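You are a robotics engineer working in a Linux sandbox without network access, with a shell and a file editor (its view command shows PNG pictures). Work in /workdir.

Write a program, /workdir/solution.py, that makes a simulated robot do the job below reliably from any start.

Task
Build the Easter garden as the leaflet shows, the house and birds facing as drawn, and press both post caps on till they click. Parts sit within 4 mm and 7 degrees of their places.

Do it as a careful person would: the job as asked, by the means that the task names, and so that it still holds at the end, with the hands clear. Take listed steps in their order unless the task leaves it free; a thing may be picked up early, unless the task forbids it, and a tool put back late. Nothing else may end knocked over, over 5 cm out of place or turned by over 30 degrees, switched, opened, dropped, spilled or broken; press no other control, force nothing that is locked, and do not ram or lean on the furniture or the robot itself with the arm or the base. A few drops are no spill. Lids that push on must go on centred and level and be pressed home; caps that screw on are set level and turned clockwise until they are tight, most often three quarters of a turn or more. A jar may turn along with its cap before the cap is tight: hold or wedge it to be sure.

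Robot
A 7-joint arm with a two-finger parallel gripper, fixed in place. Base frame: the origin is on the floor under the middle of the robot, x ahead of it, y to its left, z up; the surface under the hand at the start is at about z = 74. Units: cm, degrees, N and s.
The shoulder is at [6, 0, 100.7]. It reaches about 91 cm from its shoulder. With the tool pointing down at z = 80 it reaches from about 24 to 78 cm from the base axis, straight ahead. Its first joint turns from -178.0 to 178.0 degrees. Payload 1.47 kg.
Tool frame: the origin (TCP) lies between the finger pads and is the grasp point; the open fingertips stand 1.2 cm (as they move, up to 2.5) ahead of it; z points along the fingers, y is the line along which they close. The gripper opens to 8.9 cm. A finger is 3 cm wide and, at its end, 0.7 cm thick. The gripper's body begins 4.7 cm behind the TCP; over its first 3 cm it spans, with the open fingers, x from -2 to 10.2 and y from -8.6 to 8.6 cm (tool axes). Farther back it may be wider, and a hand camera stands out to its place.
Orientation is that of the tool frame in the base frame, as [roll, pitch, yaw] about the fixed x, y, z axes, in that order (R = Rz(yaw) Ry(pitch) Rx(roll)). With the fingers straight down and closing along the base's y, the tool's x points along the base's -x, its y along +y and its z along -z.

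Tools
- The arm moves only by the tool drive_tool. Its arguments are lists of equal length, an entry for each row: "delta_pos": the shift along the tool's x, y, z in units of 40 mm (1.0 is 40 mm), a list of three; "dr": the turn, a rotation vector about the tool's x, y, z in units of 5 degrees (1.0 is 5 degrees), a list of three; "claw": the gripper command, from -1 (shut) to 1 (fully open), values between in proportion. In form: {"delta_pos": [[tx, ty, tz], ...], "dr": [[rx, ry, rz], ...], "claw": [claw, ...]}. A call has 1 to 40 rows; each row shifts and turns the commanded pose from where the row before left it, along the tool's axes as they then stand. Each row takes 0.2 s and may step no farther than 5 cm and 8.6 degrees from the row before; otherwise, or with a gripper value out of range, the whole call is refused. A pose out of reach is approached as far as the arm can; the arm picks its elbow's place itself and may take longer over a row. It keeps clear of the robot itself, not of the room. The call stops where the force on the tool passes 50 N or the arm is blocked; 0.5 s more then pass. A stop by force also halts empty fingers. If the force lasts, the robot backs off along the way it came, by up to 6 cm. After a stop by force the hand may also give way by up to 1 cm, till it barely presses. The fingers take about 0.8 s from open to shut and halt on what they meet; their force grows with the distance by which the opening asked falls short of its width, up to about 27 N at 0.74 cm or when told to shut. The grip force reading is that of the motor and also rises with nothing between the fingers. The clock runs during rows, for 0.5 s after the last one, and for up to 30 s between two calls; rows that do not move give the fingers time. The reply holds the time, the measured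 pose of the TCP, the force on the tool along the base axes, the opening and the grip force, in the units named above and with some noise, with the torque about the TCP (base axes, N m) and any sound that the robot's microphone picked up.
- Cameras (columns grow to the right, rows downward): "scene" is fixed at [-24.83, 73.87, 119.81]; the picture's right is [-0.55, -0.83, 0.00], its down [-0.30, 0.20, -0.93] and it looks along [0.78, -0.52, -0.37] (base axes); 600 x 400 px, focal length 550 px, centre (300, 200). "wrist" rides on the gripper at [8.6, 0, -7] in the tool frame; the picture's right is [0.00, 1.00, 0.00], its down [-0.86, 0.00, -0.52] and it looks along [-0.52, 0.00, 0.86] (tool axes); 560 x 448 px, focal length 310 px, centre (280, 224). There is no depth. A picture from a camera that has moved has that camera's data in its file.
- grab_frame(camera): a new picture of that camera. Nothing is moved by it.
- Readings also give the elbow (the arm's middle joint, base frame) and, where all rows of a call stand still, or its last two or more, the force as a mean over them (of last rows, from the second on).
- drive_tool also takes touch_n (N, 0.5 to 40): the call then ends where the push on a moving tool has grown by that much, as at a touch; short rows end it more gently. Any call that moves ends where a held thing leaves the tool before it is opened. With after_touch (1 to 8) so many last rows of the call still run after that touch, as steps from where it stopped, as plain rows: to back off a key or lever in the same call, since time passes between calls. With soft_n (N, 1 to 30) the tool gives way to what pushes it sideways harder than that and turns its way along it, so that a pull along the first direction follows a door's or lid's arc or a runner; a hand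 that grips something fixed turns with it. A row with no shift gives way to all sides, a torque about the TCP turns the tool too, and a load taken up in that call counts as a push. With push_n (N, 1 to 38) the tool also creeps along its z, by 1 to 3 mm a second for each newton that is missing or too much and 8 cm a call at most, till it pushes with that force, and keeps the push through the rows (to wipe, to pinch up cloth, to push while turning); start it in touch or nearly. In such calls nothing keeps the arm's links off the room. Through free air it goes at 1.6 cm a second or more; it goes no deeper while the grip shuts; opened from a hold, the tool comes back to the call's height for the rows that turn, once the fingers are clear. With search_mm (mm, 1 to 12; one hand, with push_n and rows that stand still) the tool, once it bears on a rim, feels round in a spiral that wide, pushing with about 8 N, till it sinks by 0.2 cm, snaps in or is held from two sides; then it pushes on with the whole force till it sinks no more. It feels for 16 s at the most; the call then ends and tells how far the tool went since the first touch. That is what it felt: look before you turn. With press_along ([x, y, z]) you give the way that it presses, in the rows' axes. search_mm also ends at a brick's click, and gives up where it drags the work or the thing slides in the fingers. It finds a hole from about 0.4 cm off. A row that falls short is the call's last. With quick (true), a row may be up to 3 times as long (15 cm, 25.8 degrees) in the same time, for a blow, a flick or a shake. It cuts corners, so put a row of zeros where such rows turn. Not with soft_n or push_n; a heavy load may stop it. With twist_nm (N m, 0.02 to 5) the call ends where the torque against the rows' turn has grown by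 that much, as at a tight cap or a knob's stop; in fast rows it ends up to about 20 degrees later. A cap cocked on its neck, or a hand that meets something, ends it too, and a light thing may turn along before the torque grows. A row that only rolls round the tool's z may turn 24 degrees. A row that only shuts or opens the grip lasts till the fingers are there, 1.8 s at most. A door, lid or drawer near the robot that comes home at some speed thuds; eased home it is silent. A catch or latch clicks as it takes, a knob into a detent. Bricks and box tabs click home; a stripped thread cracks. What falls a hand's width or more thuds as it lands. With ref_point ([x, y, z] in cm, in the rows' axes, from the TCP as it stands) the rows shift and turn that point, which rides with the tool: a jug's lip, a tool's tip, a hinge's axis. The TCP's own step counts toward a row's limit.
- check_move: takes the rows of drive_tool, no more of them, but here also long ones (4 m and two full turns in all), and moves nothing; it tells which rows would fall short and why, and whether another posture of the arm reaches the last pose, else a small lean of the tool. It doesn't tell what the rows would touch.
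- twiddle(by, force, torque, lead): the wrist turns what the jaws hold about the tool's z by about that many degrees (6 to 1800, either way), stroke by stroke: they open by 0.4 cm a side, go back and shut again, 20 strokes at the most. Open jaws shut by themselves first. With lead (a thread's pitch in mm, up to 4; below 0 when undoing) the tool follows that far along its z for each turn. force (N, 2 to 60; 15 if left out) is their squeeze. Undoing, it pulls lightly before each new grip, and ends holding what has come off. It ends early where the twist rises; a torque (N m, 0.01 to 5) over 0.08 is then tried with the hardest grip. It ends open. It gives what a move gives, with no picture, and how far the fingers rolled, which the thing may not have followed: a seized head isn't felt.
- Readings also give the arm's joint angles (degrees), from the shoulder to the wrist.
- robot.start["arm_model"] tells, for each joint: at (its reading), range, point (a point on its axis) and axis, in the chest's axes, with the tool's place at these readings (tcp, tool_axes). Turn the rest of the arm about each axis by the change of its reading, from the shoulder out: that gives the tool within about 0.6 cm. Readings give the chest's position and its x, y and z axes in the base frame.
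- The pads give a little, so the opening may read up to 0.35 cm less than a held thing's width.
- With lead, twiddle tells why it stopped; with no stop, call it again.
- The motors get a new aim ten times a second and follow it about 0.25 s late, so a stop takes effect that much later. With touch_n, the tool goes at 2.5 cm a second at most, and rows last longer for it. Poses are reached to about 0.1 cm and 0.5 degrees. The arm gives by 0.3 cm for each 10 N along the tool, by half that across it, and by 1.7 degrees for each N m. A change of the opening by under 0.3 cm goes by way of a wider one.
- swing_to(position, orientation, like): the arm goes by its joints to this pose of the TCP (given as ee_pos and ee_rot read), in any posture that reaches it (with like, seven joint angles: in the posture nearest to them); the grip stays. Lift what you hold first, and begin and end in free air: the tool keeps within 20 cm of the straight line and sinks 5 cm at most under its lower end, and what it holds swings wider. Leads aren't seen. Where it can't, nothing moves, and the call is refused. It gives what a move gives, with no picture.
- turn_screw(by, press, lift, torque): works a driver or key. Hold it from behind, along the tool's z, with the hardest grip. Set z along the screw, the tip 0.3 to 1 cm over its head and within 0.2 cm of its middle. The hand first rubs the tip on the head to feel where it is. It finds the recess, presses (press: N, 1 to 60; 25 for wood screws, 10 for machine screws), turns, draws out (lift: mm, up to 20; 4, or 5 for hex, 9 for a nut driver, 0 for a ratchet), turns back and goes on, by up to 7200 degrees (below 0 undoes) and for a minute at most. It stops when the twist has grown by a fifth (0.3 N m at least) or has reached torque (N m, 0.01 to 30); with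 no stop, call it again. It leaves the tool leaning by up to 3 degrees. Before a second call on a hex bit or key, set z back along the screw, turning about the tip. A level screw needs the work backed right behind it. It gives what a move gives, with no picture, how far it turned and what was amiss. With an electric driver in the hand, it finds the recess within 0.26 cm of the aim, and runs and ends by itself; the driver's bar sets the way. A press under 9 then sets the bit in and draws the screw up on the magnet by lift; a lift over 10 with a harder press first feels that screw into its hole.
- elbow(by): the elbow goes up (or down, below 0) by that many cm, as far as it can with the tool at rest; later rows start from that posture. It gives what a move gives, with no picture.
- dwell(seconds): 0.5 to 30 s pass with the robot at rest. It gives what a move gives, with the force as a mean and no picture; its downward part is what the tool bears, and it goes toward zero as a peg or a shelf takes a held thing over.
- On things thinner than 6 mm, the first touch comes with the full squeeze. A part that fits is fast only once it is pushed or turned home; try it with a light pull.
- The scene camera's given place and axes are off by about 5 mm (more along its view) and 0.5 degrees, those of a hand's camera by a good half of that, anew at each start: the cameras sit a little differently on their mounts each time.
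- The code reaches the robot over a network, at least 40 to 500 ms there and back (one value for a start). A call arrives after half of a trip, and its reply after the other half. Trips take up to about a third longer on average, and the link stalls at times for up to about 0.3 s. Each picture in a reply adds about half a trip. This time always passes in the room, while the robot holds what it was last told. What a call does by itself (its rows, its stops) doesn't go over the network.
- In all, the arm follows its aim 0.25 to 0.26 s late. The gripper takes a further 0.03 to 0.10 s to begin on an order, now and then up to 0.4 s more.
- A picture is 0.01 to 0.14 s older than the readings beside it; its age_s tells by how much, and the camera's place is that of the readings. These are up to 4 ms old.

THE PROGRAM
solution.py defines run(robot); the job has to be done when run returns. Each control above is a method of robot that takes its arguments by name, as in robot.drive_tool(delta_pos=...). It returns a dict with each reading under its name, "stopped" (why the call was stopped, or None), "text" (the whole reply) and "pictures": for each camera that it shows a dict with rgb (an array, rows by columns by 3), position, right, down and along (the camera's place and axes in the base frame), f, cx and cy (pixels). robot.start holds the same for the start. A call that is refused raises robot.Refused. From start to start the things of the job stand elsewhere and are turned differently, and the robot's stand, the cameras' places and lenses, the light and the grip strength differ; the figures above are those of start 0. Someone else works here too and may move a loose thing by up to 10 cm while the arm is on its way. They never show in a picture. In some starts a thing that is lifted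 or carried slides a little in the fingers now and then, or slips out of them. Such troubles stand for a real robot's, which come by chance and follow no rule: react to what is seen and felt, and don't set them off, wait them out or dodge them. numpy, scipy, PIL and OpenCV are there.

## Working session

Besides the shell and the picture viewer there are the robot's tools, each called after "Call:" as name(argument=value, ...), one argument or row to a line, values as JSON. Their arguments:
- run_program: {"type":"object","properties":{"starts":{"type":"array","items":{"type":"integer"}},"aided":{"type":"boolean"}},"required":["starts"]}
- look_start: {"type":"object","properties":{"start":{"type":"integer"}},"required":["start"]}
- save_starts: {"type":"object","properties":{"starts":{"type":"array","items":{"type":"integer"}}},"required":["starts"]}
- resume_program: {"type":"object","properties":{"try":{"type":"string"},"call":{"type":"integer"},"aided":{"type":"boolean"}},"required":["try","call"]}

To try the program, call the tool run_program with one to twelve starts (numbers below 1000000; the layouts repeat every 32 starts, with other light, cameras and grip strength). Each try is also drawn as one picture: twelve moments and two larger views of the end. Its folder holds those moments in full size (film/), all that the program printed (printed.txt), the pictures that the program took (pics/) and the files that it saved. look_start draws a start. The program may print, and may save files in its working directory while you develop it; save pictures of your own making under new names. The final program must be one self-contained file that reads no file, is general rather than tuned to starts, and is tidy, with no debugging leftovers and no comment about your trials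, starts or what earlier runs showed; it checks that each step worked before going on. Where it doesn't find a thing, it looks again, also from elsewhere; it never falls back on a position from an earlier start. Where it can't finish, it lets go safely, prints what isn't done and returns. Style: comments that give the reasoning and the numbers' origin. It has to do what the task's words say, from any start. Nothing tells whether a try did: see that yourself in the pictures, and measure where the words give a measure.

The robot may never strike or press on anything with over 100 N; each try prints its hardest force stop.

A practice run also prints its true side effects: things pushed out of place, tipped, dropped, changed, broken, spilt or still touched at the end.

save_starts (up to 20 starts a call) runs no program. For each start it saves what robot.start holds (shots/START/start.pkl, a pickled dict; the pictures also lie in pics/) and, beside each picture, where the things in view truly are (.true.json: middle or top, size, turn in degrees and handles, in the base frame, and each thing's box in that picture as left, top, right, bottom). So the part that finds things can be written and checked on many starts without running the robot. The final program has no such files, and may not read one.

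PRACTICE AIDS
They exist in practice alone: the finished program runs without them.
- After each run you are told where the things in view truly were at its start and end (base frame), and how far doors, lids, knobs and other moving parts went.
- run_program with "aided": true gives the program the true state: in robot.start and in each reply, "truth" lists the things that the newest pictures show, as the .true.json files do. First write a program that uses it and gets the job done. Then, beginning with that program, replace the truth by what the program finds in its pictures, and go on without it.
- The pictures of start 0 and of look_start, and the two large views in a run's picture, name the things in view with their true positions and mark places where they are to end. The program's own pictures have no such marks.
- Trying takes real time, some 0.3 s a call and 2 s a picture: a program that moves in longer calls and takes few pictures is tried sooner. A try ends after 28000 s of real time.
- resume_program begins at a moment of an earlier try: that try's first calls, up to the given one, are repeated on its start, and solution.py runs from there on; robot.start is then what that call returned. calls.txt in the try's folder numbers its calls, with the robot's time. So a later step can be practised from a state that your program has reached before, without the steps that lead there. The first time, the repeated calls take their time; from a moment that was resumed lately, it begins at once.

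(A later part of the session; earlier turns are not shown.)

```bash
cd /workdir; awk '/==== 6 picket/,/==== 7/' runs/020_start13/log.txt | cut -c1-220 | sed -n 20,90p
```

```text
[ 240   437]   . F [0.2, 0.8, -0.7] gap 2.6  |  | stops so far: 1, the hardest at 50 N
[ 241   438]   . F [-0.9, -0.2, 0.3] gap 8.9  |  | stops so far: 1, the hardest at 50 N
[ 242   439]   . F [-0.7, -0.2, -0.3] gap 8.9  |  | stops so far: 1, the hardest at 50 N
[ 244   441]   . F [0.2, -0.2, 0.2] gap 8.9  |  | stops so far: 1, the hardest at 50 N
[ 246   443]   . F [0.0, 0.0, -0.1] gap 8.9  |  | stops so far: 1, the hardest at 50 N
[ 247   444]   . F [-0.4, -0.2, -0.5] gap 8.9  |  | stops so far: 1, the hardest at 50 N
[ 248   447]   identify -> picket [-11.95  28.08  -0.09] tilt 94 yaw -65 sup 0.89 paint 2.4 area 37.2 merit 189.1
[ 248   464]   plan -> ROUGH to mat [-16.39   0.13   1.28] tilt 94 yaw -5 cost 3.0 risk 2.6 w 1.80 open 2.6 lean 19/19 cam [0.9 0.4 0.3] [0.  1.  0.3] tcp [ 0.   -2.73  0.34]
[ 249   470]     . F [0.1, -0.8, -0.3] gap 8.9  |  | stops so far: 1, the hardest at 50 N
[ 250   470]     . F [-0.8, 1.8, -0.1] gap 2.61  |  | stops so far: 1, the hardest at 50 N
[ 251   472]     . F [-0.2, 0.1, -0.3] gap 2.61  |  | stops so far: 1, the hardest at 50 N
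[ 252   472]     last_look -> [-0.01 -0.    0.  ]
[ 253   473]     . 4 F [0.6, -0.2, 0.3] gap 2.61  |  | stops so far: 1, the hardest at 50 N
[ 254   474]     . 4 F [0.0, 0.5, 0.1] gap 2.61  |  | stops so far: 1, the hardest at 50 N
[ 255   475]     . F [0.6, -0.2, 0.6] gap 1.82  |  | stops so far: 1, the hardest at 50 N
[ 256   476]     . F [-0.3, 0.6, -0.3] gap 1.82  |  | stops so far: 1, the hardest at 50 N
[ 256   476]   pick -> gap 1.82 of 1.8000022172927856 off [0.03 0.   0.05]
[ 257   477]   . F [0.1, 0.8, -1.1] gap 1.82  |  | stops so far: 1, the hardest at 50 N
[ 258   479]   . F [-0.2, -0.3, 0.6] gap 1.82  |  | stops so far: 1, the hardest at 50 N
[ 259   482]   . F [-0.1, -0.1, 0.5] gap 1.82  |  | stops so far: 1, the hardest at 50 N
[ 260   483]   . F [0.3, 0.7, 0.1] gap 1.82  |  | stops so far: 1, the hardest at 50 N
[ 261   484]   . 4 F [0.7, 0.2, -0.4] gap 1.82  |  | stops so far: 1, the hardest at 50 N
[ 262   488]   . 2 F [0.0, -0.9, -0.7] gap 1.82  |  | stops so far: 1, the hardest at 50 N
[ 263   490]   . F [0.2, -0.6, 0.5] gap 1.82  |  | stops so far: 1, the hardest at 50 N
[ 264   491]   . F [0.6, -0.4, -0.3] gap 2.58  |  | stops so far: 1, the hardest at 50 N
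[ 265   492]   . F [-0.3, 0.1, 0.0] gap 2.58  |  | stops so far: 1, the hardest at 50 N
[ 266   492]   . F [0.1, 0.0, 0.5] gap 2.58  |  | stops so far: 1, the hardest at 50 N
[ 266   492] work_on ==== 6 picket move 3
[ 267   493]   . F [0.6, -0.6, 0.6] gap 8.88  |  | stops so far: 1, the hardest at 50 N
[ 268   495]   . F [-0.3, 1.2, 1.2] gap 8.88  |  | stops so far: 1, the hardest at 50 N
[ 270   496]   . F [0.4, 0.1, 0.1] gap 8.88  |  | stops so far: 1, the hardest at 50 N
[ 272   498]   . F [-0.1, -0.3, 0.8] gap 8.88  |  | stops so far: 1, the hardest at 50 N
[ 273   500]   identify -> picket [-15.84   4.18   0.27] tilt 90 yaw -6 sup 0.93 paint 1.6 area 38.8 merit 170.0
[ 273   513]   plan -> to plate [ 5.13 20.54  0.8 ] tilt 0 yaw -0 cost 19.9 risk 14.4 w 1.80 open 2.6 lean 40/50 cam [-0.1 -0.8  0.6] [-0.  -0.6 -0.8] tcp [ 0.   -2.78  6.09]
[ 274   520]     . F [-0.3, -0.1, -0.2] gap 2.6  |  | stops so far: 1, the hardest at 50 N
[ 275   523]     . F [0.2, 0.2, -0.4] gap 2.6  |  | stops so far: 1, the hardest at 50 N
[ 276   524]     last_look -> [-0.01 -0.   -0.  ]
[ 277   525]     . 4 F [0.2, 1.1, -0.1] gap 2.6  |  | stops so far: 1, the hardest at 50 N
[ 278   527]     . 4 F [-0.3, 0.0, -0.5] gap 2.6  |  | stops so far: 1, the hardest at 50 N
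[ 279   529]     . F [-1.5, 0.0, 3.2] gap 1.82  |  | stops so far: 1, the hardest at 50 N
[ 280   530]     . F [-0.1, 0.3, 0.3] gap 1.82  |  | stops so far: 1, the hardest at 50 N
[ 280   530]   pick -> gap 1.82 of 1.8 off [-0.03  0.    0.01]
[ 281   531]   . F [0.8, 0.1, -0.7] gap 1.82  |  | stops so far: 1, the hardest at 50 N
[ 282   532]   REFUSED swing_to it found no way there; nothing moved
[ 283   534]   . F [0.1, -0.5, 1.0] gap 1.82  |  | stops so far: 1, the hardest at 50 N
[ 284   535]   REFUSED swing_to it found no way there; nothing moved
[ 285   536]   . F [0.8, -0.5, 0.6] gap 1.82  |  | stops so far: 1, the hardest at 50 N
[ 286   537]   . F [-0.7, 0.4, 0.4] gap 1.82  |  | stops so far: 1, the hardest at 50 N
[ 287   539]   . F [-0.7, -0.3, -1.3] gap 1.82  |  | stops so far: 1, the hardest at 50 N
[ 288   540]   . F [0.2, 0.8, -0.5] gap 1.82  |  | stops so far: 1, the hardest at 50 N
[ 289   541]   regard -> True foot moved [-0.05 -0.02  0.04] turn(tool) [ 0.2 -0.6 -0.3] spin 0.0
[ 290   542]   . F [-0.1, -0.5, -0.6] gap 1.82  |  | stops so far: 1, the hardest at 50 N
[ 291   544]     . 4 F [0.1, 1.0, -0.6] gap 1.82 foot [-0.03  0.07  2.46] 0.0 |  | stops so far: 1, the hardest at 50 N
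[ 292   545]     regard -> True foot moved [ 0.02  0.01 -0.04] turn(tool) [-0.1  0.4  0.1] spin 0.0
[ 293   547]     . 3.5 F [-0.5, 0.5, 0.9] gap 1.82 foot [-0.03  0.    1.51] 0.1 |  | stops so far: 1, the hardest at 50 N
[ 294   550]       . 3.5 F [0.4, -1.0, 1.3] gap 1.82 foot [-0.02  0.03  1.13] -0.0 | row 13: TOUCH | stops so far: 1, the hardest at 50 N
[ 295   554]       . 3.5 F [0.0, 0.8, -0.7] gap 1.82 foot [-0.    0.    0.79] -0.0 |  | stops so far: 1, the hardest at 50 N
[ 296   560]       . 3.5 F [-0.1, -0.9, 1.1] gap 1.82 foot [-0.01  0.01  0.02] 0.0 | row 11: TOUCH | stops so far: 1, the hardest at 50 N
[ 296   560]     sink -> aim [-0. -0.] 0.0 hover [-0.03  0.    1.51] end [-0.01  0.01  0.02] 0.0 F [-0.1 -0.9  1.1]
[ 297   561]   . F [2.3, -0.6, -0.9] gap 1.82  |  | stops so far: 1, the hardest at 50 N
[ 298   563]   . F [0.8, -0.1, 1.3] gap 2.6  |  | stops so far: 1, the hardest at 50 N
[ 299   564]   . F [0.4, 0.3, -0.6] gap 2.6  |  | stops so far: 1, the hardest at 50 N
[ 300   565]   . F [0.1, 0.0, 0.5] gap 2.6  |  | stops so far: 1, the hardest at 50 N
[ 301   565]   standing -> picket -0.06 n1 [ 0.04  0.05 -0.06] turn 1.7
[ 301   565] work_on ==== 7 picket move 0
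```

```bash
cd /workdir; awk '/==== 6 picket/,/==== 7/' runs/020_start13/log.txt | cut -c1-260 | sed -n 1,20p; sed -n '228,240p' runs/020_start13/calls.txt | cut -c1-300
```

```text
[ 201   387] work_on ==== 6 picket move 0
[ 201   388]   plan -> to plate [ 5.12 20.57  0.81] tilt 0 yaw -180 cost 0.0 risk 0.0 w 0.50 open 1.3 lean 0/0 cam [-1. -0. -0.] [ 1.  0. -0.] tcp [-0.    0.    6.67]
[ 203   391]     last_look -> [0.03 0.02 0.01]
[ 207   395]   pick -> gap 0.48 of 0.5 off [-0.02  0.   -0.08]
[ 209   399]   . F [0.4, -0.5, 0.1] gap 0.02  | the held thing left the tool | stopped: the held thing left the tool; the commanded pose is now the measured one
[ 209   399]   recover holding
[ 209   399] work_on ==== 6 picket move 1
[ 209   399]   search picket
[ 216   407]     identify -> picket [-11.39  27.02   0.06] tilt 97 yaw -57 sup 0.93 paint 2.6 area 39.3 merit 210.3
[ 228   419]   identify -> picket [-11.39  27.04   0.04] tilt 96 yaw -57 sup 0.89 paint 2.4 area 36.1 merit 182.7
[ 228   419]   plan -> NONE
[ 228   423]   plan_aside -> ROUGH to mat [-18.07   7.28   1.55] tilt 96 yaw -147 cost 5.2 risk 5.0 w 1.80 open 2.6 lean 8/8 cam [-0.8 -0.5  0. ] [-0.5  0.8  0. ] tcp [ 0.   -2.52  0.58]
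[ 233   429]     last_look -> [-0.  0. -0.]
[ 236   432]     . F [0.2, 0.5, 0.6] gap 0.0  | row 1: the force on the tool passed its limit at 50 N (the readings are from after the sto | stops so far: 1, the hardest at 50 N
[ 237   434]     . F [-0.6, 1.2, 1.3] gap 2.6  |  | stops so far: 1, the hardest at 50 N
[ 238   436]     . F [-0.8, 0.3, 0.0] gap 2.6  |  | stops so far: 1, the hardest at 50 N
[ 239   436]     . F [1.1, 0.7, 0.0] gap 2.6  |  | stops so far: 1, the hardest at 50 N
[ 239   436]     SETBACK in pick the fingers didn't get it
[ 239   436] work_on ==== 6 picket move 2
[ 240   437]   . F [0.2, 0.8, -0.7] gap 2.6  |  | stops so far: 1, the hardest at 50 N
228 422.0 s grab_frame
229 428.9 s drive_tool
230 430.1 s swing_to
231 434.8 s swing_to
232 436.0 s swing_to
233 436.3 s grab_frame
234 438.4 s drive_tool
235 440.5 s drive_tool
236 442.1 s drive_tool
237 443.4 s drive_tool
238 445.2 s drive_tool
239 446.4 s drive_tool
240 447.6 s drive_tool
```

```bash
cd /workdir; grep -n -A6 "def fingertip" src/*.py; cat dev/t51.py; ls runs/020_start13/pics | sed -n 1,5p; ls runs/020_start13/pics | grep -E "^2(2|3|4)"
```

```text
src/b_kit.py:174:def fingertip(gap):
src/b_kit.py-175-    """How far the fingertips stand ahead of the TCP: the fingers swing on 5.5 cm links."""
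src/b_kit.py-176-    return np.sqrt(5.5 ** 2 - (gap / 2 - 0.9) ** 2) - 2.99
src/b_kit.py-177-
src/b_kit.py-178-
src/b_kit.py-179-def finger_blocks(gap):
src/b_kit.py-180-    """The corners of each finger and of its knuckle in the tool's frame, as the wrist camera shows them."""
from lib import *
# crops: run, list of (call, kit xyz)
run=sys.argv[1]; P=shots(run); ims=[];lab=[]
for a,b,at in eval(sys.argv[2]):
  for k in P:
    if a<=k<=b:
        v,W,_,_=shot(run,k,P); ims.append(overlay([],v,4,apply(W.kit,at),36,gamma=.9)); lab.append(str(k))
mont(ims,4,'../v/a.png',lab)
000_scene.json
000_scene.png
000_wrist.json
000_wrist.png
001_scene.json
222_wrist.json
222_wrist.png
226_wrist.json
226_wrist.png
234_wrist.json
234_wrist.png
237_wrist.json
237_wrist.png
246_wrist.json
246_wrist.png
248_wrist.json
248_wrist.png
```

```bash
cd /workdir/dev; python3 -W ignore t51.py 20s13 "[(222,248,(-11.5,27.3,0))]" 2>&1 | tail -3
```

```text
(no output)
```

View /workdir/v/a.png

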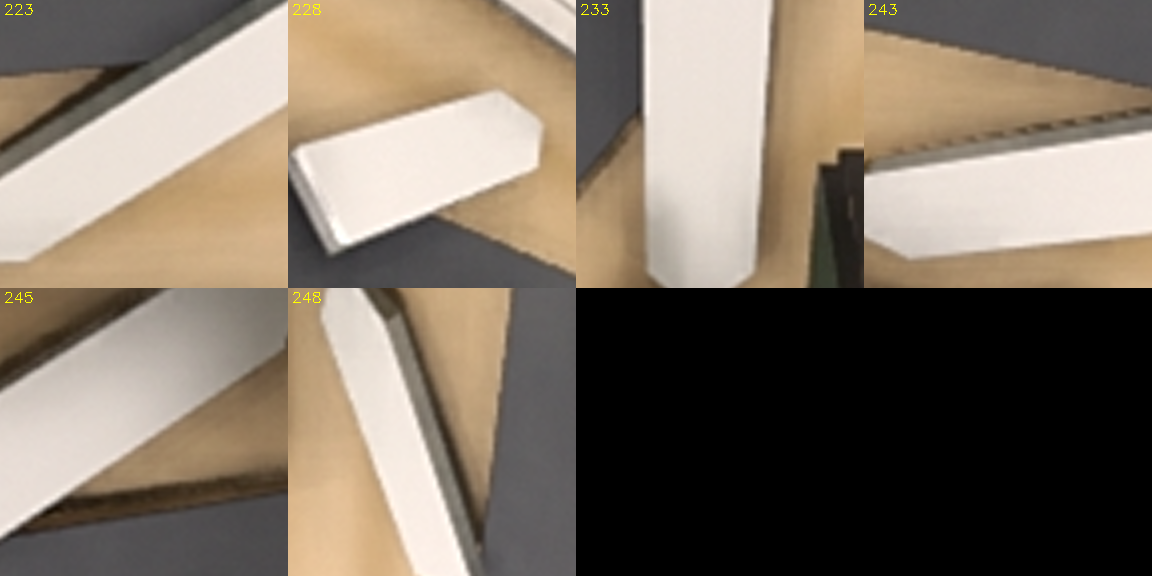

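```bash
cd /workdir; for d in runs/01[3-9]* runs/02*; do h=$(grep -oh "stops so far: [0-9]*, the hardest at [0-9]* N" $d/log.txt 2>/dev/null | tail -1); [ -n "$h" ] && echo "$d $h"; done; awk '/==== 13 red/,/==== 14/' runs/020_start13/log.txt | grep -v "stops so far.*N$" | cut -c1-230 | head -50
```

```text
runs/020_start13 stops so far: 1, the hardest at 50 N
[ 531   940] work_on ==== 13 red tulip move 0
[ 539   951]   identify -> red tulip [15.94 17.32  0.76] tilt 83 yaw 16 sup 0.94 paint 2.2 area 22.9 merit 115.1
[ 539   990]   plan -> ROUGH to mat [12.57 -2.06  0.8 ] tilt 83 yaw -74 cost 6.5 risk 6.3 w 7.31 open 8.1 lean 10/10 cam [-1.  -0.1  0.1] [-0.1  1.   0.1] tcp [ 0.74 -1.77  3.6 ]
[ 543  1005]     last_look -> [-0. -0.  0.]
[ 547  1016]     SETBACK in pick it slipped out of the fingers
[ 547  1016] work_on ==== 13 red tulip move 1
[ 547  1016]   search red tulip
[ 555  1029]     identify -> red tulip [15.31 15.14  0.73] tilt 83 yaw -7 sup 0.90 paint 2.1 area 22.9 merit 110.6
[ 562  1040]   identify -> red tulip [15.33 15.14  0.76] tilt 83 yaw -175 sup 0.94 paint 1.9 area 24.0 merit 113.2
[ 562  1042]   identify -> pink tulip [21.19 19.28  1.27] tilt 96 yaw -69 sup 0.93 paint 2.2 area 30.1 merit 149.5
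[ 562  1042]   plan -> NONE
[ 562  1045]   plan_aside -> ROUGH to mat [19.6  -0.88  0.83] tilt 83 yaw -85 cost 5.4 risk 5.4 w 2.28 open 8.0 lean 9/9 cam [ 1.   0.  -0.1] [-0.   1.  -0.1] tcp [0.41 3.16 3.67]
[ 565  1052]     last_look -> [-0.   -0.   -0.01]
[ 571  1063]     SETBACK in pick the fingers didn't get it
[ 571  1063] work_on ==== 13 red tulip move 2
[ 578  1075]   identify -> red tulip [15.39 15.21  0.74] tilt 83 yaw 134 sup 0.94 paint 2.0 area 23.5 merit 114.1
[ 578  1075]   plan -> NONE
[ 578  1079]   plan_aside -> ROUGH to mat [12.75  0.55  0.82] tilt 83 yaw 14 cost 6.1 risk 4.9 w 2.22 open 8.0 lean 35/35 cam [-0.8 -0.1  0.6] [0.3 0.8 0.6] tcp [-2.98 -1.02  3.63]
[ 582  1091]     last_look -> [-0.    0.01  0.  ]
[ 588  1104]     SETBACK in pick the fingers didn't get it
[ 588  1104] work_on ==== 13 red tulip move 3
[ 598  1120]   identify -> red tulip [15.64 16.31  0.79] tilt 83 yaw -173 sup 0.92 paint 2.3 area 20.8 merit 105.7
[ 598  1156]   plan -> ROUGH to mat [12.57  0.07  0.82] tilt 83 yaw 67 cost 4.5 risk 4.4 w 7.33 open 8.1 lean 4/4 cam [-1.  -0.   0.1] [0.5 0.9 0.1] tcp [-1.77  0.27  3.58]
[ 606  1187]     last_look -> [-0.01 -0.   -0.01]
[ 610  1198]   pick -> gap 7.29 of 7.329026222229004 off [-0.04  0.    0.02]
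[ 618  1221] work_on ==== 13 red tulip move 4
[ 625  1232]   identify -> red tulip [16.03 -1.06  0.74] tilt 83 yaw 66 sup 0.91 paint 2.4 area 23.6 merit 121.2
[ 625  1232]   plan -> to plate [ 4.79 16.2   0.78] tilt 0 yaw -135 cost 4.4 risk 2.7 w 2.15 open 3.0 lean 40/43 cam [-0.7  0.2  0.6] [ 0.7  0.  -0.7] tcp [-1.39  1.38  6.78]
[ 628  1239]     last_look -> [ 0.    0.01 -0.  ]
[ 632  1247]   pick -> gap 2.02 of 2.15 off [ 0.06 -0.    0.04]
[ 636  1260]   regard -> True foot moved [ 0.01 -0.    0.  ] turn(tool) [ 0.   0.1 -0.1] spin 0.0
[ 639  1266]     regard -> True foot moved [ 0.   -0.   -0.01] turn(tool) [ 0.   0.1 -0. ] spin 0.0
[ 642  1289]     sink -> aim [ 0. -0.] -0.0 hover [ 0.07 -0.1   1.56] end [ 0.02 -0.02  0.1 ] -0.0 F [0.6 1.  0. ]
[ 647  1298]   standing -> red tulip 0.03 n1 [-0.02  0.18  0.03] turn 2.8
[ 647  1298] work_on ==== 14 pink tulip move 0
```

```bash
cd /workdir; awk '/==== 13 red/,/==== 14/' runs/020_start13/log.txt | sed 's/| stops so far.*//' | grep -vE "\. (4 |2 |6 )?F .*\|  $" | grep -vE "^\[.*\] +\. F .* \|  +$" | cut -c1-230 | head -60
```

```text
[ 531   940] work_on ==== 13 red tulip move 0
[ 539   951]   identify -> red tulip [15.94 17.32  0.76] tilt 83 yaw 16 sup 0.94 paint 2.2 area 22.9 merit 115.1
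[ 539   990]   plan -> ROUGH to mat [12.57 -2.06  0.8 ] tilt 83 yaw -74 cost 6.5 risk 6.3 w 7.31 open 8.1 lean 10/10 cam [-1.  -0.1  0.1] [-0.1  1.   0.1] tcp [ 0.74 -1.77  3.6 ]
[ 543  1005]     last_look -> [-0. -0.  0.]
[ 547  1016]     . F [0.0, -0.5, 1.1] gap 0.0  | row 4: the held thing left the tool 
[ 547  1016]     SETBACK in pick it slipped out of the fingers
[ 547  1016] work_on ==== 13 red tulip move 1
[ 547  1016]   search red tulip
[ 555  1029]     identify -> red tulip [15.31 15.14  0.73] tilt 83 yaw -7 sup 0.90 paint 2.1 area 22.9 merit 110.6
[ 562  1040]   identify -> red tulip [15.33 15.14  0.76] tilt 83 yaw -175 sup 0.94 paint 1.9 area 24.0 merit 113.2
[ 562  1042]   identify -> pink tulip [21.19 19.28  1.27] tilt 96 yaw -69 sup 0.93 paint 2.2 area 30.1 merit 149.5
[ 562  1042]   plan -> NONE
[ 562  1045]   plan_aside -> ROUGH to mat [19.6  -0.88  0.83] tilt 83 yaw -85 cost 5.4 risk 5.4 w 2.28 open 8.0 lean 9/9 cam [ 1.   0.  -0.1] [-0.   1.  -0.1] tcp [0.41 3.16 3.67]
[ 565  1052]     last_look -> [-0.   -0.   -0.01]
[ 571  1063]     SETBACK in pick the fingers didn't get it
[ 571  1063] work_on ==== 13 red tulip move 2
[ 578  1075]   identify -> red tulip [15.39 15.21  0.74] tilt 83 yaw 134 sup 0.94 paint 2.0 area 23.5 merit 114.1
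[ 578  1075]   plan -> NONE
[ 578  1079]   plan_aside -> ROUGH to mat [12.75  0.55  0.82] tilt 83 yaw 14 cost 6.1 risk 4.9 w 2.22 open 8.0 lean 35/35 cam [-0.8 -0.1  0.6] [0.3 0.8 0.6] tcp [-2.98 -1.02  3.63]
[ 582  1091]     last_look -> [-0.    0.01  0.  ]
[ 588  1104]     SETBACK in pick the fingers didn't get it
[ 588  1104] work_on ==== 13 red tulip move 3
[ 598  1120]   identify -> red tulip [15.64 16.31  0.79] tilt 83 yaw -173 sup 0.92 paint 2.3 area 20.8 merit 105.7
[ 598  1156]   plan -> ROUGH to mat [12.57  0.07  0.82] tilt 83 yaw 67 cost 4.5 risk 4.4 w 7.33 open 8.1 lean 4/4 cam [-1.  -0.   0.1] [0.5 0.9 0.1] tcp [-1.77  0.27  3.58]
[ 606  1187]     last_look -> [-0.01 -0.   -0.01]
[ 610  1198]   pick -> gap 7.29 of 7.329026222229004 off [-0.04  0.    0.02]
[ 614  1214]   . 2 F [1.0, -1.2, 0.0] gap 7.29  | row 14: TOUCH 
[ 618  1221] work_on ==== 13 red tulip move 4
[ 625  1232]   identify -> red tulip [16.03 -1.06  0.74] tilt 83 yaw 66 sup 0.91 paint 2.4 area 23.6 merit 121.2
[ 625  1232]   plan -> to plate [ 4.79 16.2   0.78] tilt 0 yaw -135 cost 4.4 risk 2.7 w 2.15 open 3.0 lean 40/43 cam [-0.7  0.2  0.6] [ 0.7  0.  -0.7] tcp [-1.39  1.38  6.78]
[ 628  1239]     last_look -> [ 0.    0.01 -0.  ]
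[ 632  1247]   pick -> gap 2.02 of 2.15 off [ 0.06 -0.    0.04]
[ 636  1260]   regard -> True foot moved [ 0.01 -0.    0.  ] turn(tool) [ 0.   0.1 -0.1] spin 0.0
[ 639  1266]     regard -> True foot moved [ 0.   -0.   -0.01] turn(tool) [ 0.   0.1 -0. ] spin 0.0
[ 640  1271]     . 3.5 F [0.7, -0.5, -0.5] gap 2.02 foot [ 0.07 -0.1   1.56] 0.0 |  
[ 641  1283]       . 3.5 F [0.8, 1.6, 0.1] gap 2.02 foot [0.01 0.02 0.62] -0.1 |  
[ 642  1289]       . 3.5 F [0.6, 1.0, 0.0] gap 2.02 foot [ 0.02 -0.02  0.1 ] -0.0 | row 9: TOUCH 
[ 642  1289]     sink -> aim [ 0. -0.] -0.0 hover [ 0.07 -0.1   1.56] end [ 0.02 -0.02  0.1 ] -0.0 F [0.6 1.  0. ]
[ 647  1298]   standing -> red tulip 0.03 n1 [-0.02  0.18  0.03] turn 2.8
[ 647  1298] work_on ==== 14 pink tulip move 0
```

```bash
cd /workdir; awk '/==== 16 hen/,/==== 17/' runs/020_start3/log.txt | sed 's/| stops so far.*//' | grep -vE "^\[.*\] +\. " | cut -c1-230 | head -50;  awk '/==== 9 cap/,/==== 11/' runs/020_start3/log.txt | cut -c1-230 | head -60
```

```text
[ 547   994] work_on ==== 16 hen move 0
[ 554  1003]   identify -> hen [20.74 10.91  1.28] tilt 90 yaw -139 sup 0.72 paint 2.5 area 41.6 merit 193.6
[ 554  1004]   plan -> NONE
[ 554  1009]   plan_aside -> ROUGH to mat [29.85  1.96  1.98] tilt 90 yaw -19 cost 0.5 risk 0.3 w 4.67 open 5.5 lean 16/16 cam [ 0.9 -0.4 -0. ] [-0.1  1.  -0. ] tcp [-0.27  2.01  3.86]
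[ 557  1019]     last_look -> [-0.    0.01  0.01]
[ 561  1027]   pick -> gap 4.63 of 4.667219161987305 off [ 0.05  0.   -0.01]
[ 570  1048] work_on ==== 16 hen move 1
[ 577  1062]   identify -> hen [29.02 -1.03  1.26] tilt 90 yaw -18 sup 0.80 paint 2.5 area 39.8 merit 196.1
[ 577  1062]   plan -> NONE
[ 577  1068]   plan_aside -> ROUGH to mat [31.05  1.89  2.76] tilt 90 yaw 162 cost 18.9 risk 0.3 w 6.05 open 6.9 lean 28/62 cam [-0.8  0.3 -0.5] [-0.4  0.2  0.9] tcp [0.01 1.52 3.08]
[ 580  1079]     last_look -> [ 0.01 -0.01  0.02]
[ 584  1090]   pick -> gap 6.18 of 6.050004005432129 off [0.01 0.   0.04]
[ 595  1116] work_on ==== 16 hen move 2
[ 603  1130]   identify -> hen [31.78 -1.48  1.2 ] tilt 90 yaw 168 sup 0.81 paint 2.6 area 42.5 merit 214.6
[ 603  1139]   plan -> to plate [-0.84 15.16  0.92] tilt 0 yaw 0 cost 9.3 risk 6.4 w 4.88 open 5.7 lean 60/30 cam [0.1 0.5 0.9] [ 0.  -0.9 -0.5] tcp [ 0.18 -1.63  5.61]
[ 607  1154]       SETBACK in last_look it isn't where it was
[ 607  1154]     SETBACK in pick it isn't where it was
[ 607  1154] work_on ==== 16 hen move 3
[ 614  1168]   identify -> hen [22.98 -0.66  1.21] tilt 90 yaw 165 sup 0.70 paint 2.5 area 61.1 merit 278.7
[ 620  1182]   identify -> hen [22.98 -0.69  1.18] tilt 90 yaw 165 sup 0.79 paint 2.5 area 42.2 merit 205.0
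[ 620  1191]   plan -> to holders [32.   5.5  0.2] tilt 0 yaw 0 cost 13.4 risk 4.6 w 4.88 open 5.7 lean 20/70 cam [-0.3 -0.9 -0.3] [0.  0.3 0.9] tcp [ 0.18 -1.74  4.76]
[ 625  1207]     last_look -> [ 0.  0. -0.]
[ 629  1216]   pick -> gap 4.85 of 4.88 off [-0.16  0.    0.07]
[ 633  1229]   regard -> True foot moved [-0.1   0.29  0.11] turn(tool) [-1.3  0.4 -2.9] spin -0.2
[ 633  1229]   replan now
[ 636  1235]     regard -> True foot moved [ 0.  0. -0.] turn(tool) [ 0.1 -0.  -0.1] spin 0.1
[ 639  1256]     sink -> aim [-0. -0.] 0.0 hover [-0.01  0.1   1.41] end [-0.01  0.07 -0.05] 0.4 F [ 0.5  0.4 -0.1]
[ 643  1266] work_on ==== 16 hen move 4
[ 643  1266]   plan -> to plate [-0.83 15.15  0.92] tilt 0 yaw -0 cost 0.3 risk 0.3 w 2.60 open 3.4 lean 0/0 cam [1. 0. 0.] [ 1. -0. -0.] tcp [0.   0.   4.35]
[ 651  1278]     last_look -> [0.05 0.06 0.01]
[ 655  1288]   pick -> gap 2.37 of 2.6 off [-0.    0.   -0.03]
[ 661  1302]   regard -> True foot moved [-0.01 -0.03 -0.01] turn(tool) [1.1 0.2 0.2] spin -0.2
[ 664  1309]     regard -> True foot moved [-0.02  0.01 -0.  ] turn(tool) [ 0.  -0.1 -0.3] spin 0.3
[ 667  1324]     sink -> aim [-0. -0.] -0.0 hover [0.02 0.04 1.4 ] end [-0.05  0.03  0.93] 0.3 F [-0.6  0.3  1.4]
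[ 668  1332]     sink -> HARD aim [-0.05  0.03] 0.3 hover [-0.05  0.03  0.93] end [-0.03  0.05  0.94] 0.2 F [-0.4  1.   0.3]
[ 673  1351]     sink -> aim [-0. -0.] -0.0 hover [ 0.1  -0.16  1.41] end [-0.02 -0.02  0.96] -0.3 F [-0.3 -0.1  0.4]
[ 675  1369]     sink -> HARD aim [-0.02 -0.02] -0.3 hover [-0.02 -0.02  0.96] end [-0.03 -0.01 -0.06] -0.2 F [0.7 0.3 1.4]
[ 687  1389]   faces_right -> True
[ 688  1390]   standing -> hen 0.02 n1 [-0.   -0.01  0.02] turn 0.4
[ 688  1390] work_on ==== 17 chick move 0
[ 273   487] work_on ==== 9 cap move 0
[ 281   496]   identify -> cap [ 2.11 -4.19  1.04] tilt 0 yaw -178 sup 0.87 paint 2.5 area 11.7 merit 59.8
[ 281   497]   identify -> cap [-9.51 -8.91  0.41] tilt 91 yaw -95 sup 0.59 paint 1.8 area 13.6 merit 49.4
[ 281   503]   plan -> to plate [-12.02  20.59   6.43] tilt 0 yaw -60 cost 1.5 risk 1.2 w 2.02 open 2.8 lean 10/10 cam [ 0.2  1.  -0.2] [-0.9 -0.3 -0.2] tcp [-0.08 -0.32  2.83]
[ 284   508]     last_look -> [-0.01 -0.01  0.  ]
[ 288   512]   pick -> gap 2.01 of 2.02 off [-0.1   0.   -0.05]
[ 292   517]   regard -> True foot moved [0.03 0.05 0.03] turn(tool) [-0.1  0.1 -0. ] spin 0.0
[ 295   521]     regard -> True foot moved [-0.01  0.01 -0.  ] turn(tool) [-0.  -0.1  0. ] spin -0.0
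[ 298   534]       . 10.0 F [1.4, 0.6, 0.6] gap 2.01 foot [ 0.01 -0.07  0.02] -0.2 | row 9: TOUCH | heard: snap
[ 298   534]     sink -> aim [-0. -0.] 0.0 hover [ 0.   -0.01  1.33] end [ 0.01 -0.07  0.02] -0.2 F [1.4 0.6 0.6]
[ 303   539]   standing -> cap -0.02 n1 [-0.01 -0.   -0.02] turn 0.2
[ 303   539] work_on ==== 10 cap move 0
[ 310   547]   identify -> cap [-9.49 -8.94  0.35] tilt 85 yaw 126 sup 0.60 paint 1.9 area 11.7 merit 43.3
[ 310   583]   plan -> to mat [1.95 0.68 0.99] tilt 89 yaw 71 cost 24.4 risk 8.3 w 2.02 open 2.8 lean 20/16 cam [ 0.7  0.6 -0.3] [ 0.9 -0.3 -0.3] tcp [ 1.56 -1.37  1.32]
[ 313   601]     last_look -> [-0.01 -0.    0.01]
[ 317   606]   pick -> gap 1.94 of 2.02 off [ 0.06 -0.   -0.12]
[ 320   610]   regard -> True foot moved [-0.72 -0.32  1.73] turn(tool) [ -2.3 -45.6 -11.3] spin -0.7
[ 320   610]   replan now
[ 324   618]   regard -> True foot moved [0.   0.02 0.07] turn(tool) [-0.  -1.6 -0. ] spin -0.2
[ 327   623]   . 2 F [0.7, 0.4, 0.5] gap 1.94  | row 12: TOUCH | 
[ 331   628] work_on ==== 10 cap move 1
[ 338   637]   identify -> cap [0.89 0.98 1.14] tilt 57 yaw 132 sup 0.91 paint 2.5 area 11.4 merit 59.3
[ 338   638]   plan -> to plate [11.99 20.56  6.41] tilt 0 yaw -150 cost 3.4 risk 3.0 w 2.02 open 2.8 lean 50/7 cam [ 0.6 -0.3  0.8] [ 0.8  0.6 -0.1] tcp [-1.09 -0.2   2.74]
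[ 341   642]     last_look -> [-0.  0. -0.]
[ 345   647]   pick -> gap 1.91 of 2.02 off [ 0.1   0.   -0.09]
[ 351   657]     track -> plate True [-0.07 -0.  ] -0.00
[ 351   657]   regard -> True foot moved [0.01 0.02 0.02] turn(tool) [ 0.   0.1 -0. ] spin 0.0
[ 354   661]     regard -> True foot moved [-0.09  0.    0.11] turn(tool) [ 0.5  0.3 -0.1] spin -0.0
[ 357   672]       . 10.0 F [-0.2, 1.0, 6.5] gap 1.91 foot [ 0.1   0.01 -0.09] 0.0 |  | heard: snap
[ 357   672]     sink -> aim [ 0. -0.] -0.0 hover [-0.03 -0.    1.22] end [ 0.1   0.01 -0.09] 0.0 F [-0.2  1.   6.5]
[ 362   678]   standing -> cap -0.0 n1 [ 0.01  0.02 -0.  ] turn 0.4
[ 362   678] work_on ==== 11 house move 0
```

```bash
cd /workdir; grep -c REFUSED runs/01[6-9]*/log.txt runs/02*/log.txt; grep -h REFUSED runs/*/log.txt | sed 's/.*REFUSED//' | cut -c1-150 | sort | uniq -c; awk '/==== 19 egg/,/inspect/' runs/020_start13/log.txt | sed 's/| stops so far.*//' | cut -c1-200 | head -40
```

```text
runs/016_start4/log.txt:0
runs/016_start7/log.txt:2
runs/017_start6/log.txt:0
runs/017_start9/log.txt:0
runs/018_start0/log.txt:1
runs/018_start4/log.txt:0
runs/019_start1/log.txt:1
runs/019_start2/log.txt:0
runs/020_start13/log.txt:6
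runs/020_start14/log.txt:0
runs/020_start3/log.txt:0
runs/020_start5/log.txt:2
     12  swing_to it found no way there; nothing moved
[ 910  1827] work_on ==== 19 egg move 0
[ 911  1828]   . F [0.1, 0.2, 0.5] gap 8.85  |  
[ 913  1831]   . F [-0.2, 0.8, 0.2] gap 8.85  |  
[ 915  1832]   . F [-0.3, -0.4, 1.2] gap 8.85  |  
[ 916  1833]   . F [1.0, 0.1, 0.4] gap 8.85  |  
[ 917  1835]   identify -> egg [35.82 25.88  2.25] tilt 0 yaw -40 sup 0.87 paint 1.3 area 21.0 merit 82.5
[ 917  1836]   plan -> to plate [ 9.6  10.61  0.86] tilt 0 yaw 90 cost 2.4 risk 1.5 w 2.60 open 3.4 lean 30/30 cam [-0.8 -0.3 -0.5] [ 0.8 -0.4 -0.5] tcp [-0.43 -0.85  4.13]
[ 918  1838]     . F [0.2, 0.5, -0.8] gap 3.41  |  
[ 919  1839]     . F [-0.6, 0.6, -0.4] gap 3.41  |  
[ 920  1840]     . F [0.2, 0.4, -0.3] gap 3.41  |  
[ 921  1840]     last_look -> [ 0.    0.   -0.01]
[ 922  1842]     . 4 F [0.2, 0.0, -0.1] gap 3.41  |  
[ 923  1843]     . 4 F [-0.1, 0.1, -0.5] gap 3.41  |  
[ 924  1844]     . F [0.0, -0.7, 0.0] gap 2.58  |  
[ 925  1846]     . F [0.4, 0.6, 0.3] gap 2.58  |  
[ 925  1846]   pick -> gap 2.58 of 2.6 off [-0.04 -0.    0.  ]
[ 926  1847]   . F [0.5, 0.3, 0.9] gap 2.58  |  
[ 927  1849]   . F [-1.0, -0.4, 0.1] gap 2.58  |  
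[ 928  1850]   REFUSED swing_to it found no way there; nothing moved
[ 929  1851]   . F [-0.4, -0.7, -0.1] gap 2.58  |  
[ 930  1851]   REFUSED swing_to it found no way there; nothing moved
[ 931  1853]   . F [-0.6, 0.0, 0.8] gap 2.58  |  
[ 932  1853]   REFUSED swing_to it found no way there; nothing moved
[ 932  1853]   recover holding
[ 933  1856]     . F [-0.1, 0.7, 0.0] gap 2.58  |  
[ 934  1859]     . F [-0.4, 0.4, -0.6] gap 2.54  |  
[ 935  1861]     regard -> True foot moved [ 0.01 -0.01  0.06] turn(tool) [3.5 0.4 5.5] spin -6.5
[ 936  1862]     . F [0.3, 0.4, -0.4] gap 2.54  |  
[ 937  1864]     . 4 F [0.7, 0.4, 0.3] gap 2.54  |  
[ 938  1867]     . 2 F [0.6, -0.4, 0.4] gap 2.54  | row 10: TOUCH 
[ 939  1869]     . F [-0.4, -0.4, -0.3] gap 2.54  |  
[ 940  1870]     . F [-0.5, -0.3, 0.3] gap 3.79  |  
[ 941  1870]     . F [-0.2, -0.1, -0.5] gap 3.79  |  
[ 942  1871]     . F [-1.1, 0.5, 0.4] gap 3.79  |  
[ 942  1871] work_on ==== 19 egg move 1
[ 943  1872]   . F [-0.1, 0.1, -0.4] gap 8.88  |  
[ 944  1874]   . F [-0.2, -0.2, 0.4] gap 8.88  |  
[ 946  1876]   . F [0.3, 0.0, 1.0] gap 8.88  |  
[ 948  1878]   . F [0.7, -0.7, -0.7] gap 8.88  |  
[ 949  1880]   identify -> egg [16.07 -0.83  2.25] tilt 0 yaw 173 sup 0.94 paint 1.1 area 21.0 merit 81.8
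```

```bash
cd /workdir; cat src/c_kin.py; cat src/e_world.py
```

```text
# ---------------------------------------------------------------------------------------------
# The arm's geometry
# ---------------------------------------------------------------------------------------------

class Kinematics:
    """Forward and inverse kinematics from the arm's own model, for many postures at once."""

    LIMIT_MARGIN = 10.0  # degrees kept free at each joint stop, for the short straight moves

    def __init__(self, start):
        model = start["arm_model"]
        chest = pose(start["chest position"], np.array(start["chest axes"], float).T)
        self.at = np.array(model["at"], float)
        self.low, self.high = (np.array(model["range"], float) + [self.LIMIT_MARGIN, -self.LIMIT_MARGIN]).T
        self.points = apply(chest, model["point"])
        self.axes = unit(model["axis"]) @ chest[:3, :3].T
        self.tool = pose(start["ee_pos"], Rotation.from_euler("xyz", start["ee_rot"], degrees=True).as_matrix())
        self.shoulder = self.points[1]
        self.skews = np.array([np.cross(np.eye(3), a) for a in self.axes])

    def forward(self, q):
        """The tool's poses, and a point on each joint's axis and that axis."""
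        q = np.radians(np.atleast_2d(q) - self.at)
        R, p = np.tile(np.eye(3), (len(q), 1, 1)), np.zeros((len(q), 3))
        points, axes = np.empty((2, len(q), 7, 3))
        for j, K in enumerate(self.skews):
            points[:, j], axes[:, j] = R @ self.points[j] + p, R @ self.axes[j]
            R = R @ (np.eye(3) + np.sin(q[:, j, None, None]) * K + (1 - np.cos(q[:, j, None, None])) * (K @ K))
            p = points[:, j] - R @ self.points[j]
        T = np.tile(np.eye(4), (len(q), 1, 1))
        T[:, :3, :3], T[:, :3, 3] = R @ self.tool[:3, :3], R @ self.tool[:3, 3] + p
        return T, points, axes

    def inverse(self, goals, seeds=None):
        """Postures for tool poses, and whether each is reached.

        Without seeds the search starts with the elbow up and keeps it there as far as the joint
        stops allow; with seeds it stays as near to them as it can, as the arm itself does.
        """
        goals = np.reshape(goals, (-1, 4, 4))
        if seeds is None:
            wrist = goals[:, :3, 3] - 15 * goals[:, :3, 2] - self.shoulder
            q = np.tile([0.0, 10, 0, 110, 0, 70, 0], (len(goals), 1))
            q[:, 0] = np.degrees(np.arctan2(wrist[:, 1], wrist[:, 0]))
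            now = self.forward(q)[0]
            x = (now[:, :3, :3].transpose(0, 2, 1) @ goals[:, :3, :2])
            q[:, 6] = np.degrees(np.arctan2(x[:, 1, 0] - x[:, 0, 1], x[:, 0, 0] + x[:, 1, 1]))
            low, high, rounds = self.low, self.high, 45
        else:
            q = np.array(np.broadcast_to(seeds, (len(goals), 7)), float)
            low, high, rounds = self.low - 0.6 * self.LIMIT_MARGIN, self.high + 0.6 * self.LIMIT_MARGIN, 15
        lever = 20.0  # cm that count as much as a radian
        for k in range(rounds + 1):
            q = np.clip(q, low, high)
            T, points, axes = self.forward(q)
            twist = Rotation.from_matrix(goals[:, :3, :3] @ T[:, :3, :3].transpose(0, 2, 1)).as_rotvec()
            error = np.c_[goals[:, :3, 3] - T[:, :3, 3], lever * twist]
            if k == rounds:
                return q, np.linalg.norm(error, axis=1) < 0.15
            J = np.concatenate([np.cross(axes, T[:, None, :3, 3] - points), lever * axes], 2)
            pull = np.zeros_like(q)
            if seeds is None and k < rounds - 12:
                pull[:, 2], pull[:, 4] = -0.3 * np.radians(q[:, 2]), -0.08 * np.radians(q[:, 4])
            free = np.ones_like(q)
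            for _ in range(2):  # a joint that would pass its stop is left out, and the rest make up for it
                Jf, pf = J * free[:, :, None], pull * free
                rest = error - (pf[:, :, None] * Jf).sum(1)
                step = pf + (Jf @ np.linalg.solve(Jf.transpose(0, 2, 1) @ Jf + 0.5 * np.eye(6), rest[:, :, None]))[..., 0]
                free = free * ~(((q <= low) & (step < 0)) | ((q >= high) & (step > 0)))
            q = q + np.degrees(step) / np.maximum(1, np.abs(step).max(1, keepdims=True) / 0.35)


# ---------------------------------------------------------------------------------------------
# What is known about the table
# ---------------------------------------------------------------------------------------------

class Thing:
    """Something on the table. T is None while its place is unknown or it is in the hand."""

    def __init__(self, name, model, T=None, carrier=None):
        self.name, self.model, self.T = name, model, T
        self.carrier = carrier  # the plate or the holders, if it stands in one of their holes
        self.lost_at = None  # where it left the fingers
        self.fetched = False  # whether it lies in the open, where the hand has put it
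        self.shunned = []  # the tool's poses at grasps that failed


class Seat:
    """A pose for a part on a carrier, how deep the part goes in there, and a cost for choosing it."""

    def __init__(self, carrier, on_carrier, depth=0.0, cost=0.0):
        self.carrier, self.on_carrier, self.depth, self.cost = carrier, on_carrier, depth, cost

    @property
    def T(self):
        return self.carrier.T @ self.on_carrier


class Relief:
    """The height of everything on the table, on a grid in the kit's frame."""

    CELL = 0.1
    LOW, HIGH = np.array([-70.0, -25.0]), np.array([70.0, 65.0])

    def __init__(self, kit, shapes, floor=-MAT_THICKNESS):
        self.from_base, self.wider = inv(kit), {}
        self.size = ((self.HIGH - self.LOW) / self.CELL).round().astype(int)
        self.heights = np.full(self.size, kit[2, 3] + floor, np.float32)
        for model, T in shapes:
            for solid in model.bulk:
                self.add(solid, self.from_base @ T, kit[2, 3])

    def add(self, solid, T, base):
        cells = (apply(T, solid.points)[:, :2] - self.LOW) / self.CELL
        low, high = np.clip([np.floor(cells.min(0)), np.ceil(cells.max(0)) + 1], 0, self.size).astype(int)
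        if (high <= low).any():
            return
        covered = np.zeros(high - low, np.uint8)
        cv2.fillConvexPoly(covered, cv2.convexHull((16 * (cells - low)[:, ::-1]).round().astype(np.int32)), 1, shift=4)
        i, j = np.array(np.nonzero(covered)) + low[:, None]
        normals = solid.planes[:, :3] @ T[:3, :3].T
        upper = normals[:, 2] > 0.1
        normals, offsets = normals[upper], solid.planes[upper, 3] - normals[upper] @ T[:3, 3]
        top = (-((np.c_[i, j] * self.CELL + self.LOW) @ normals[:, :2].T + offsets) / normals[:, 2]).min(1)
        self.heights[i, j] = np.maximum(self.heights[i, j], top + base)

    def at(self, points, margin=0.0):
        """The greatest height within `margin` of each point."""
        pooled = 5 if margin > 1 else 1  # wide margins make do with a coarser grid
        if margin not in self.wider:
            heights = cv2.dilate(self.heights, np.ones((pooled, pooled), np.uint8))[::pooled, ::pooled]
            width = 2 * round(margin / (pooled * self.CELL)) + 1
            self.wider[margin] = cv2.dilate(heights, cv2.getStructuringElement(cv2.MORPH_ELLIPSE, (width, width)))
        cells = points @ np.float32(self.from_base[:2, :3].T) + np.float32(self.from_base[:2, 3] - self.LOW)
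        cells = np.clip(cells / (pooled * self.CELL) + 0.5, 0, np.float32(self.size // pooled - 1)).astype(np.int32)
        return self.wider[margin][cells[..., 0], cells[..., 1]]


class World:
    """The kit as it comes: posts and pickets in their racks, the rail on its rests, the rest loose."""

    def __init__(self, plate, views):
        kit = plate @ inv(PLATE_AT)
        self.mat, self.holders = Thing("mat", MAT, kit), Thing("holders", HOLDERS, kit)
        self.plate, self.leaflet = Thing("plate", PLATE, plate), Thing("leaflet", LEAFLET)
        self.parts = [Thing(NAMES[model], model, kit @ pose((*at, z)), self.holders) for model, places, z in (
            (POST, RACKED_POSTS, HOLDER_TOP - PEG), (PICKET, RACKED_PICKETS, HOLDER_TOP - SOCKET),
            (RAIL, [(0, 0)], RAIL_REST)) for at in places]
        # Large and plain parts come first: once found, they no longer pass for others.
        self.parts += [Thing(NAMES[model], model) for model in (ROOF, HOUSE, HEN, CHICK, CHICK, EGG, CAP, CAP, *TULIPS.values())]
        self.ground = Relief(kit, self.shapes(*self.parts))
        # The mat is grey, so its colour in the pictures is the tint of the light and the camera.
        bare = apply(kit, box(np.arange(-37.0, 38), (-5, -3, 3, 24.5), (0,)))
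        seen = np.vstack([view.rgb[tuple(pixels[view.shows(pixels)].astype(int).T[::-1])]
                          for view in views for pixels in [view.pixels(bare)]])
        self.tint = np.median(seen / (seen.mean(1, keepdims=True) + 1e-3), axis=0)

    @property
    def kit(self):
        return self.holders.T

    def things(self, *skip):
        return [t for t in (self.mat, self.holders, self.plate, self.leaflet, *self.parts) if t.T is not None and t not in skip]

    def shapes(self, *skip):
        return [(t.model, t.T) for t in self.things(*skip)]

    def screens(self, *skip):
        """The shapes that can hide something."""
        return self.shapes(self.mat, *skip)

    def relief(self, *skip):
        return Relief(self.kit, self.shapes(*skip))

    def shift(self, carrier, T):
        """Puts the plate or the holders at T, with all that stands in them."""
        change = T @ inv(carrier.T)
        for thing in self.things():
            if carrier in (thing, thing.carrier) or (thing is self.mat and carrier is self.holders):
                thing.T = change @ thing.T
        self.ground = self.relief(self.leaflet, *self.parts)
```

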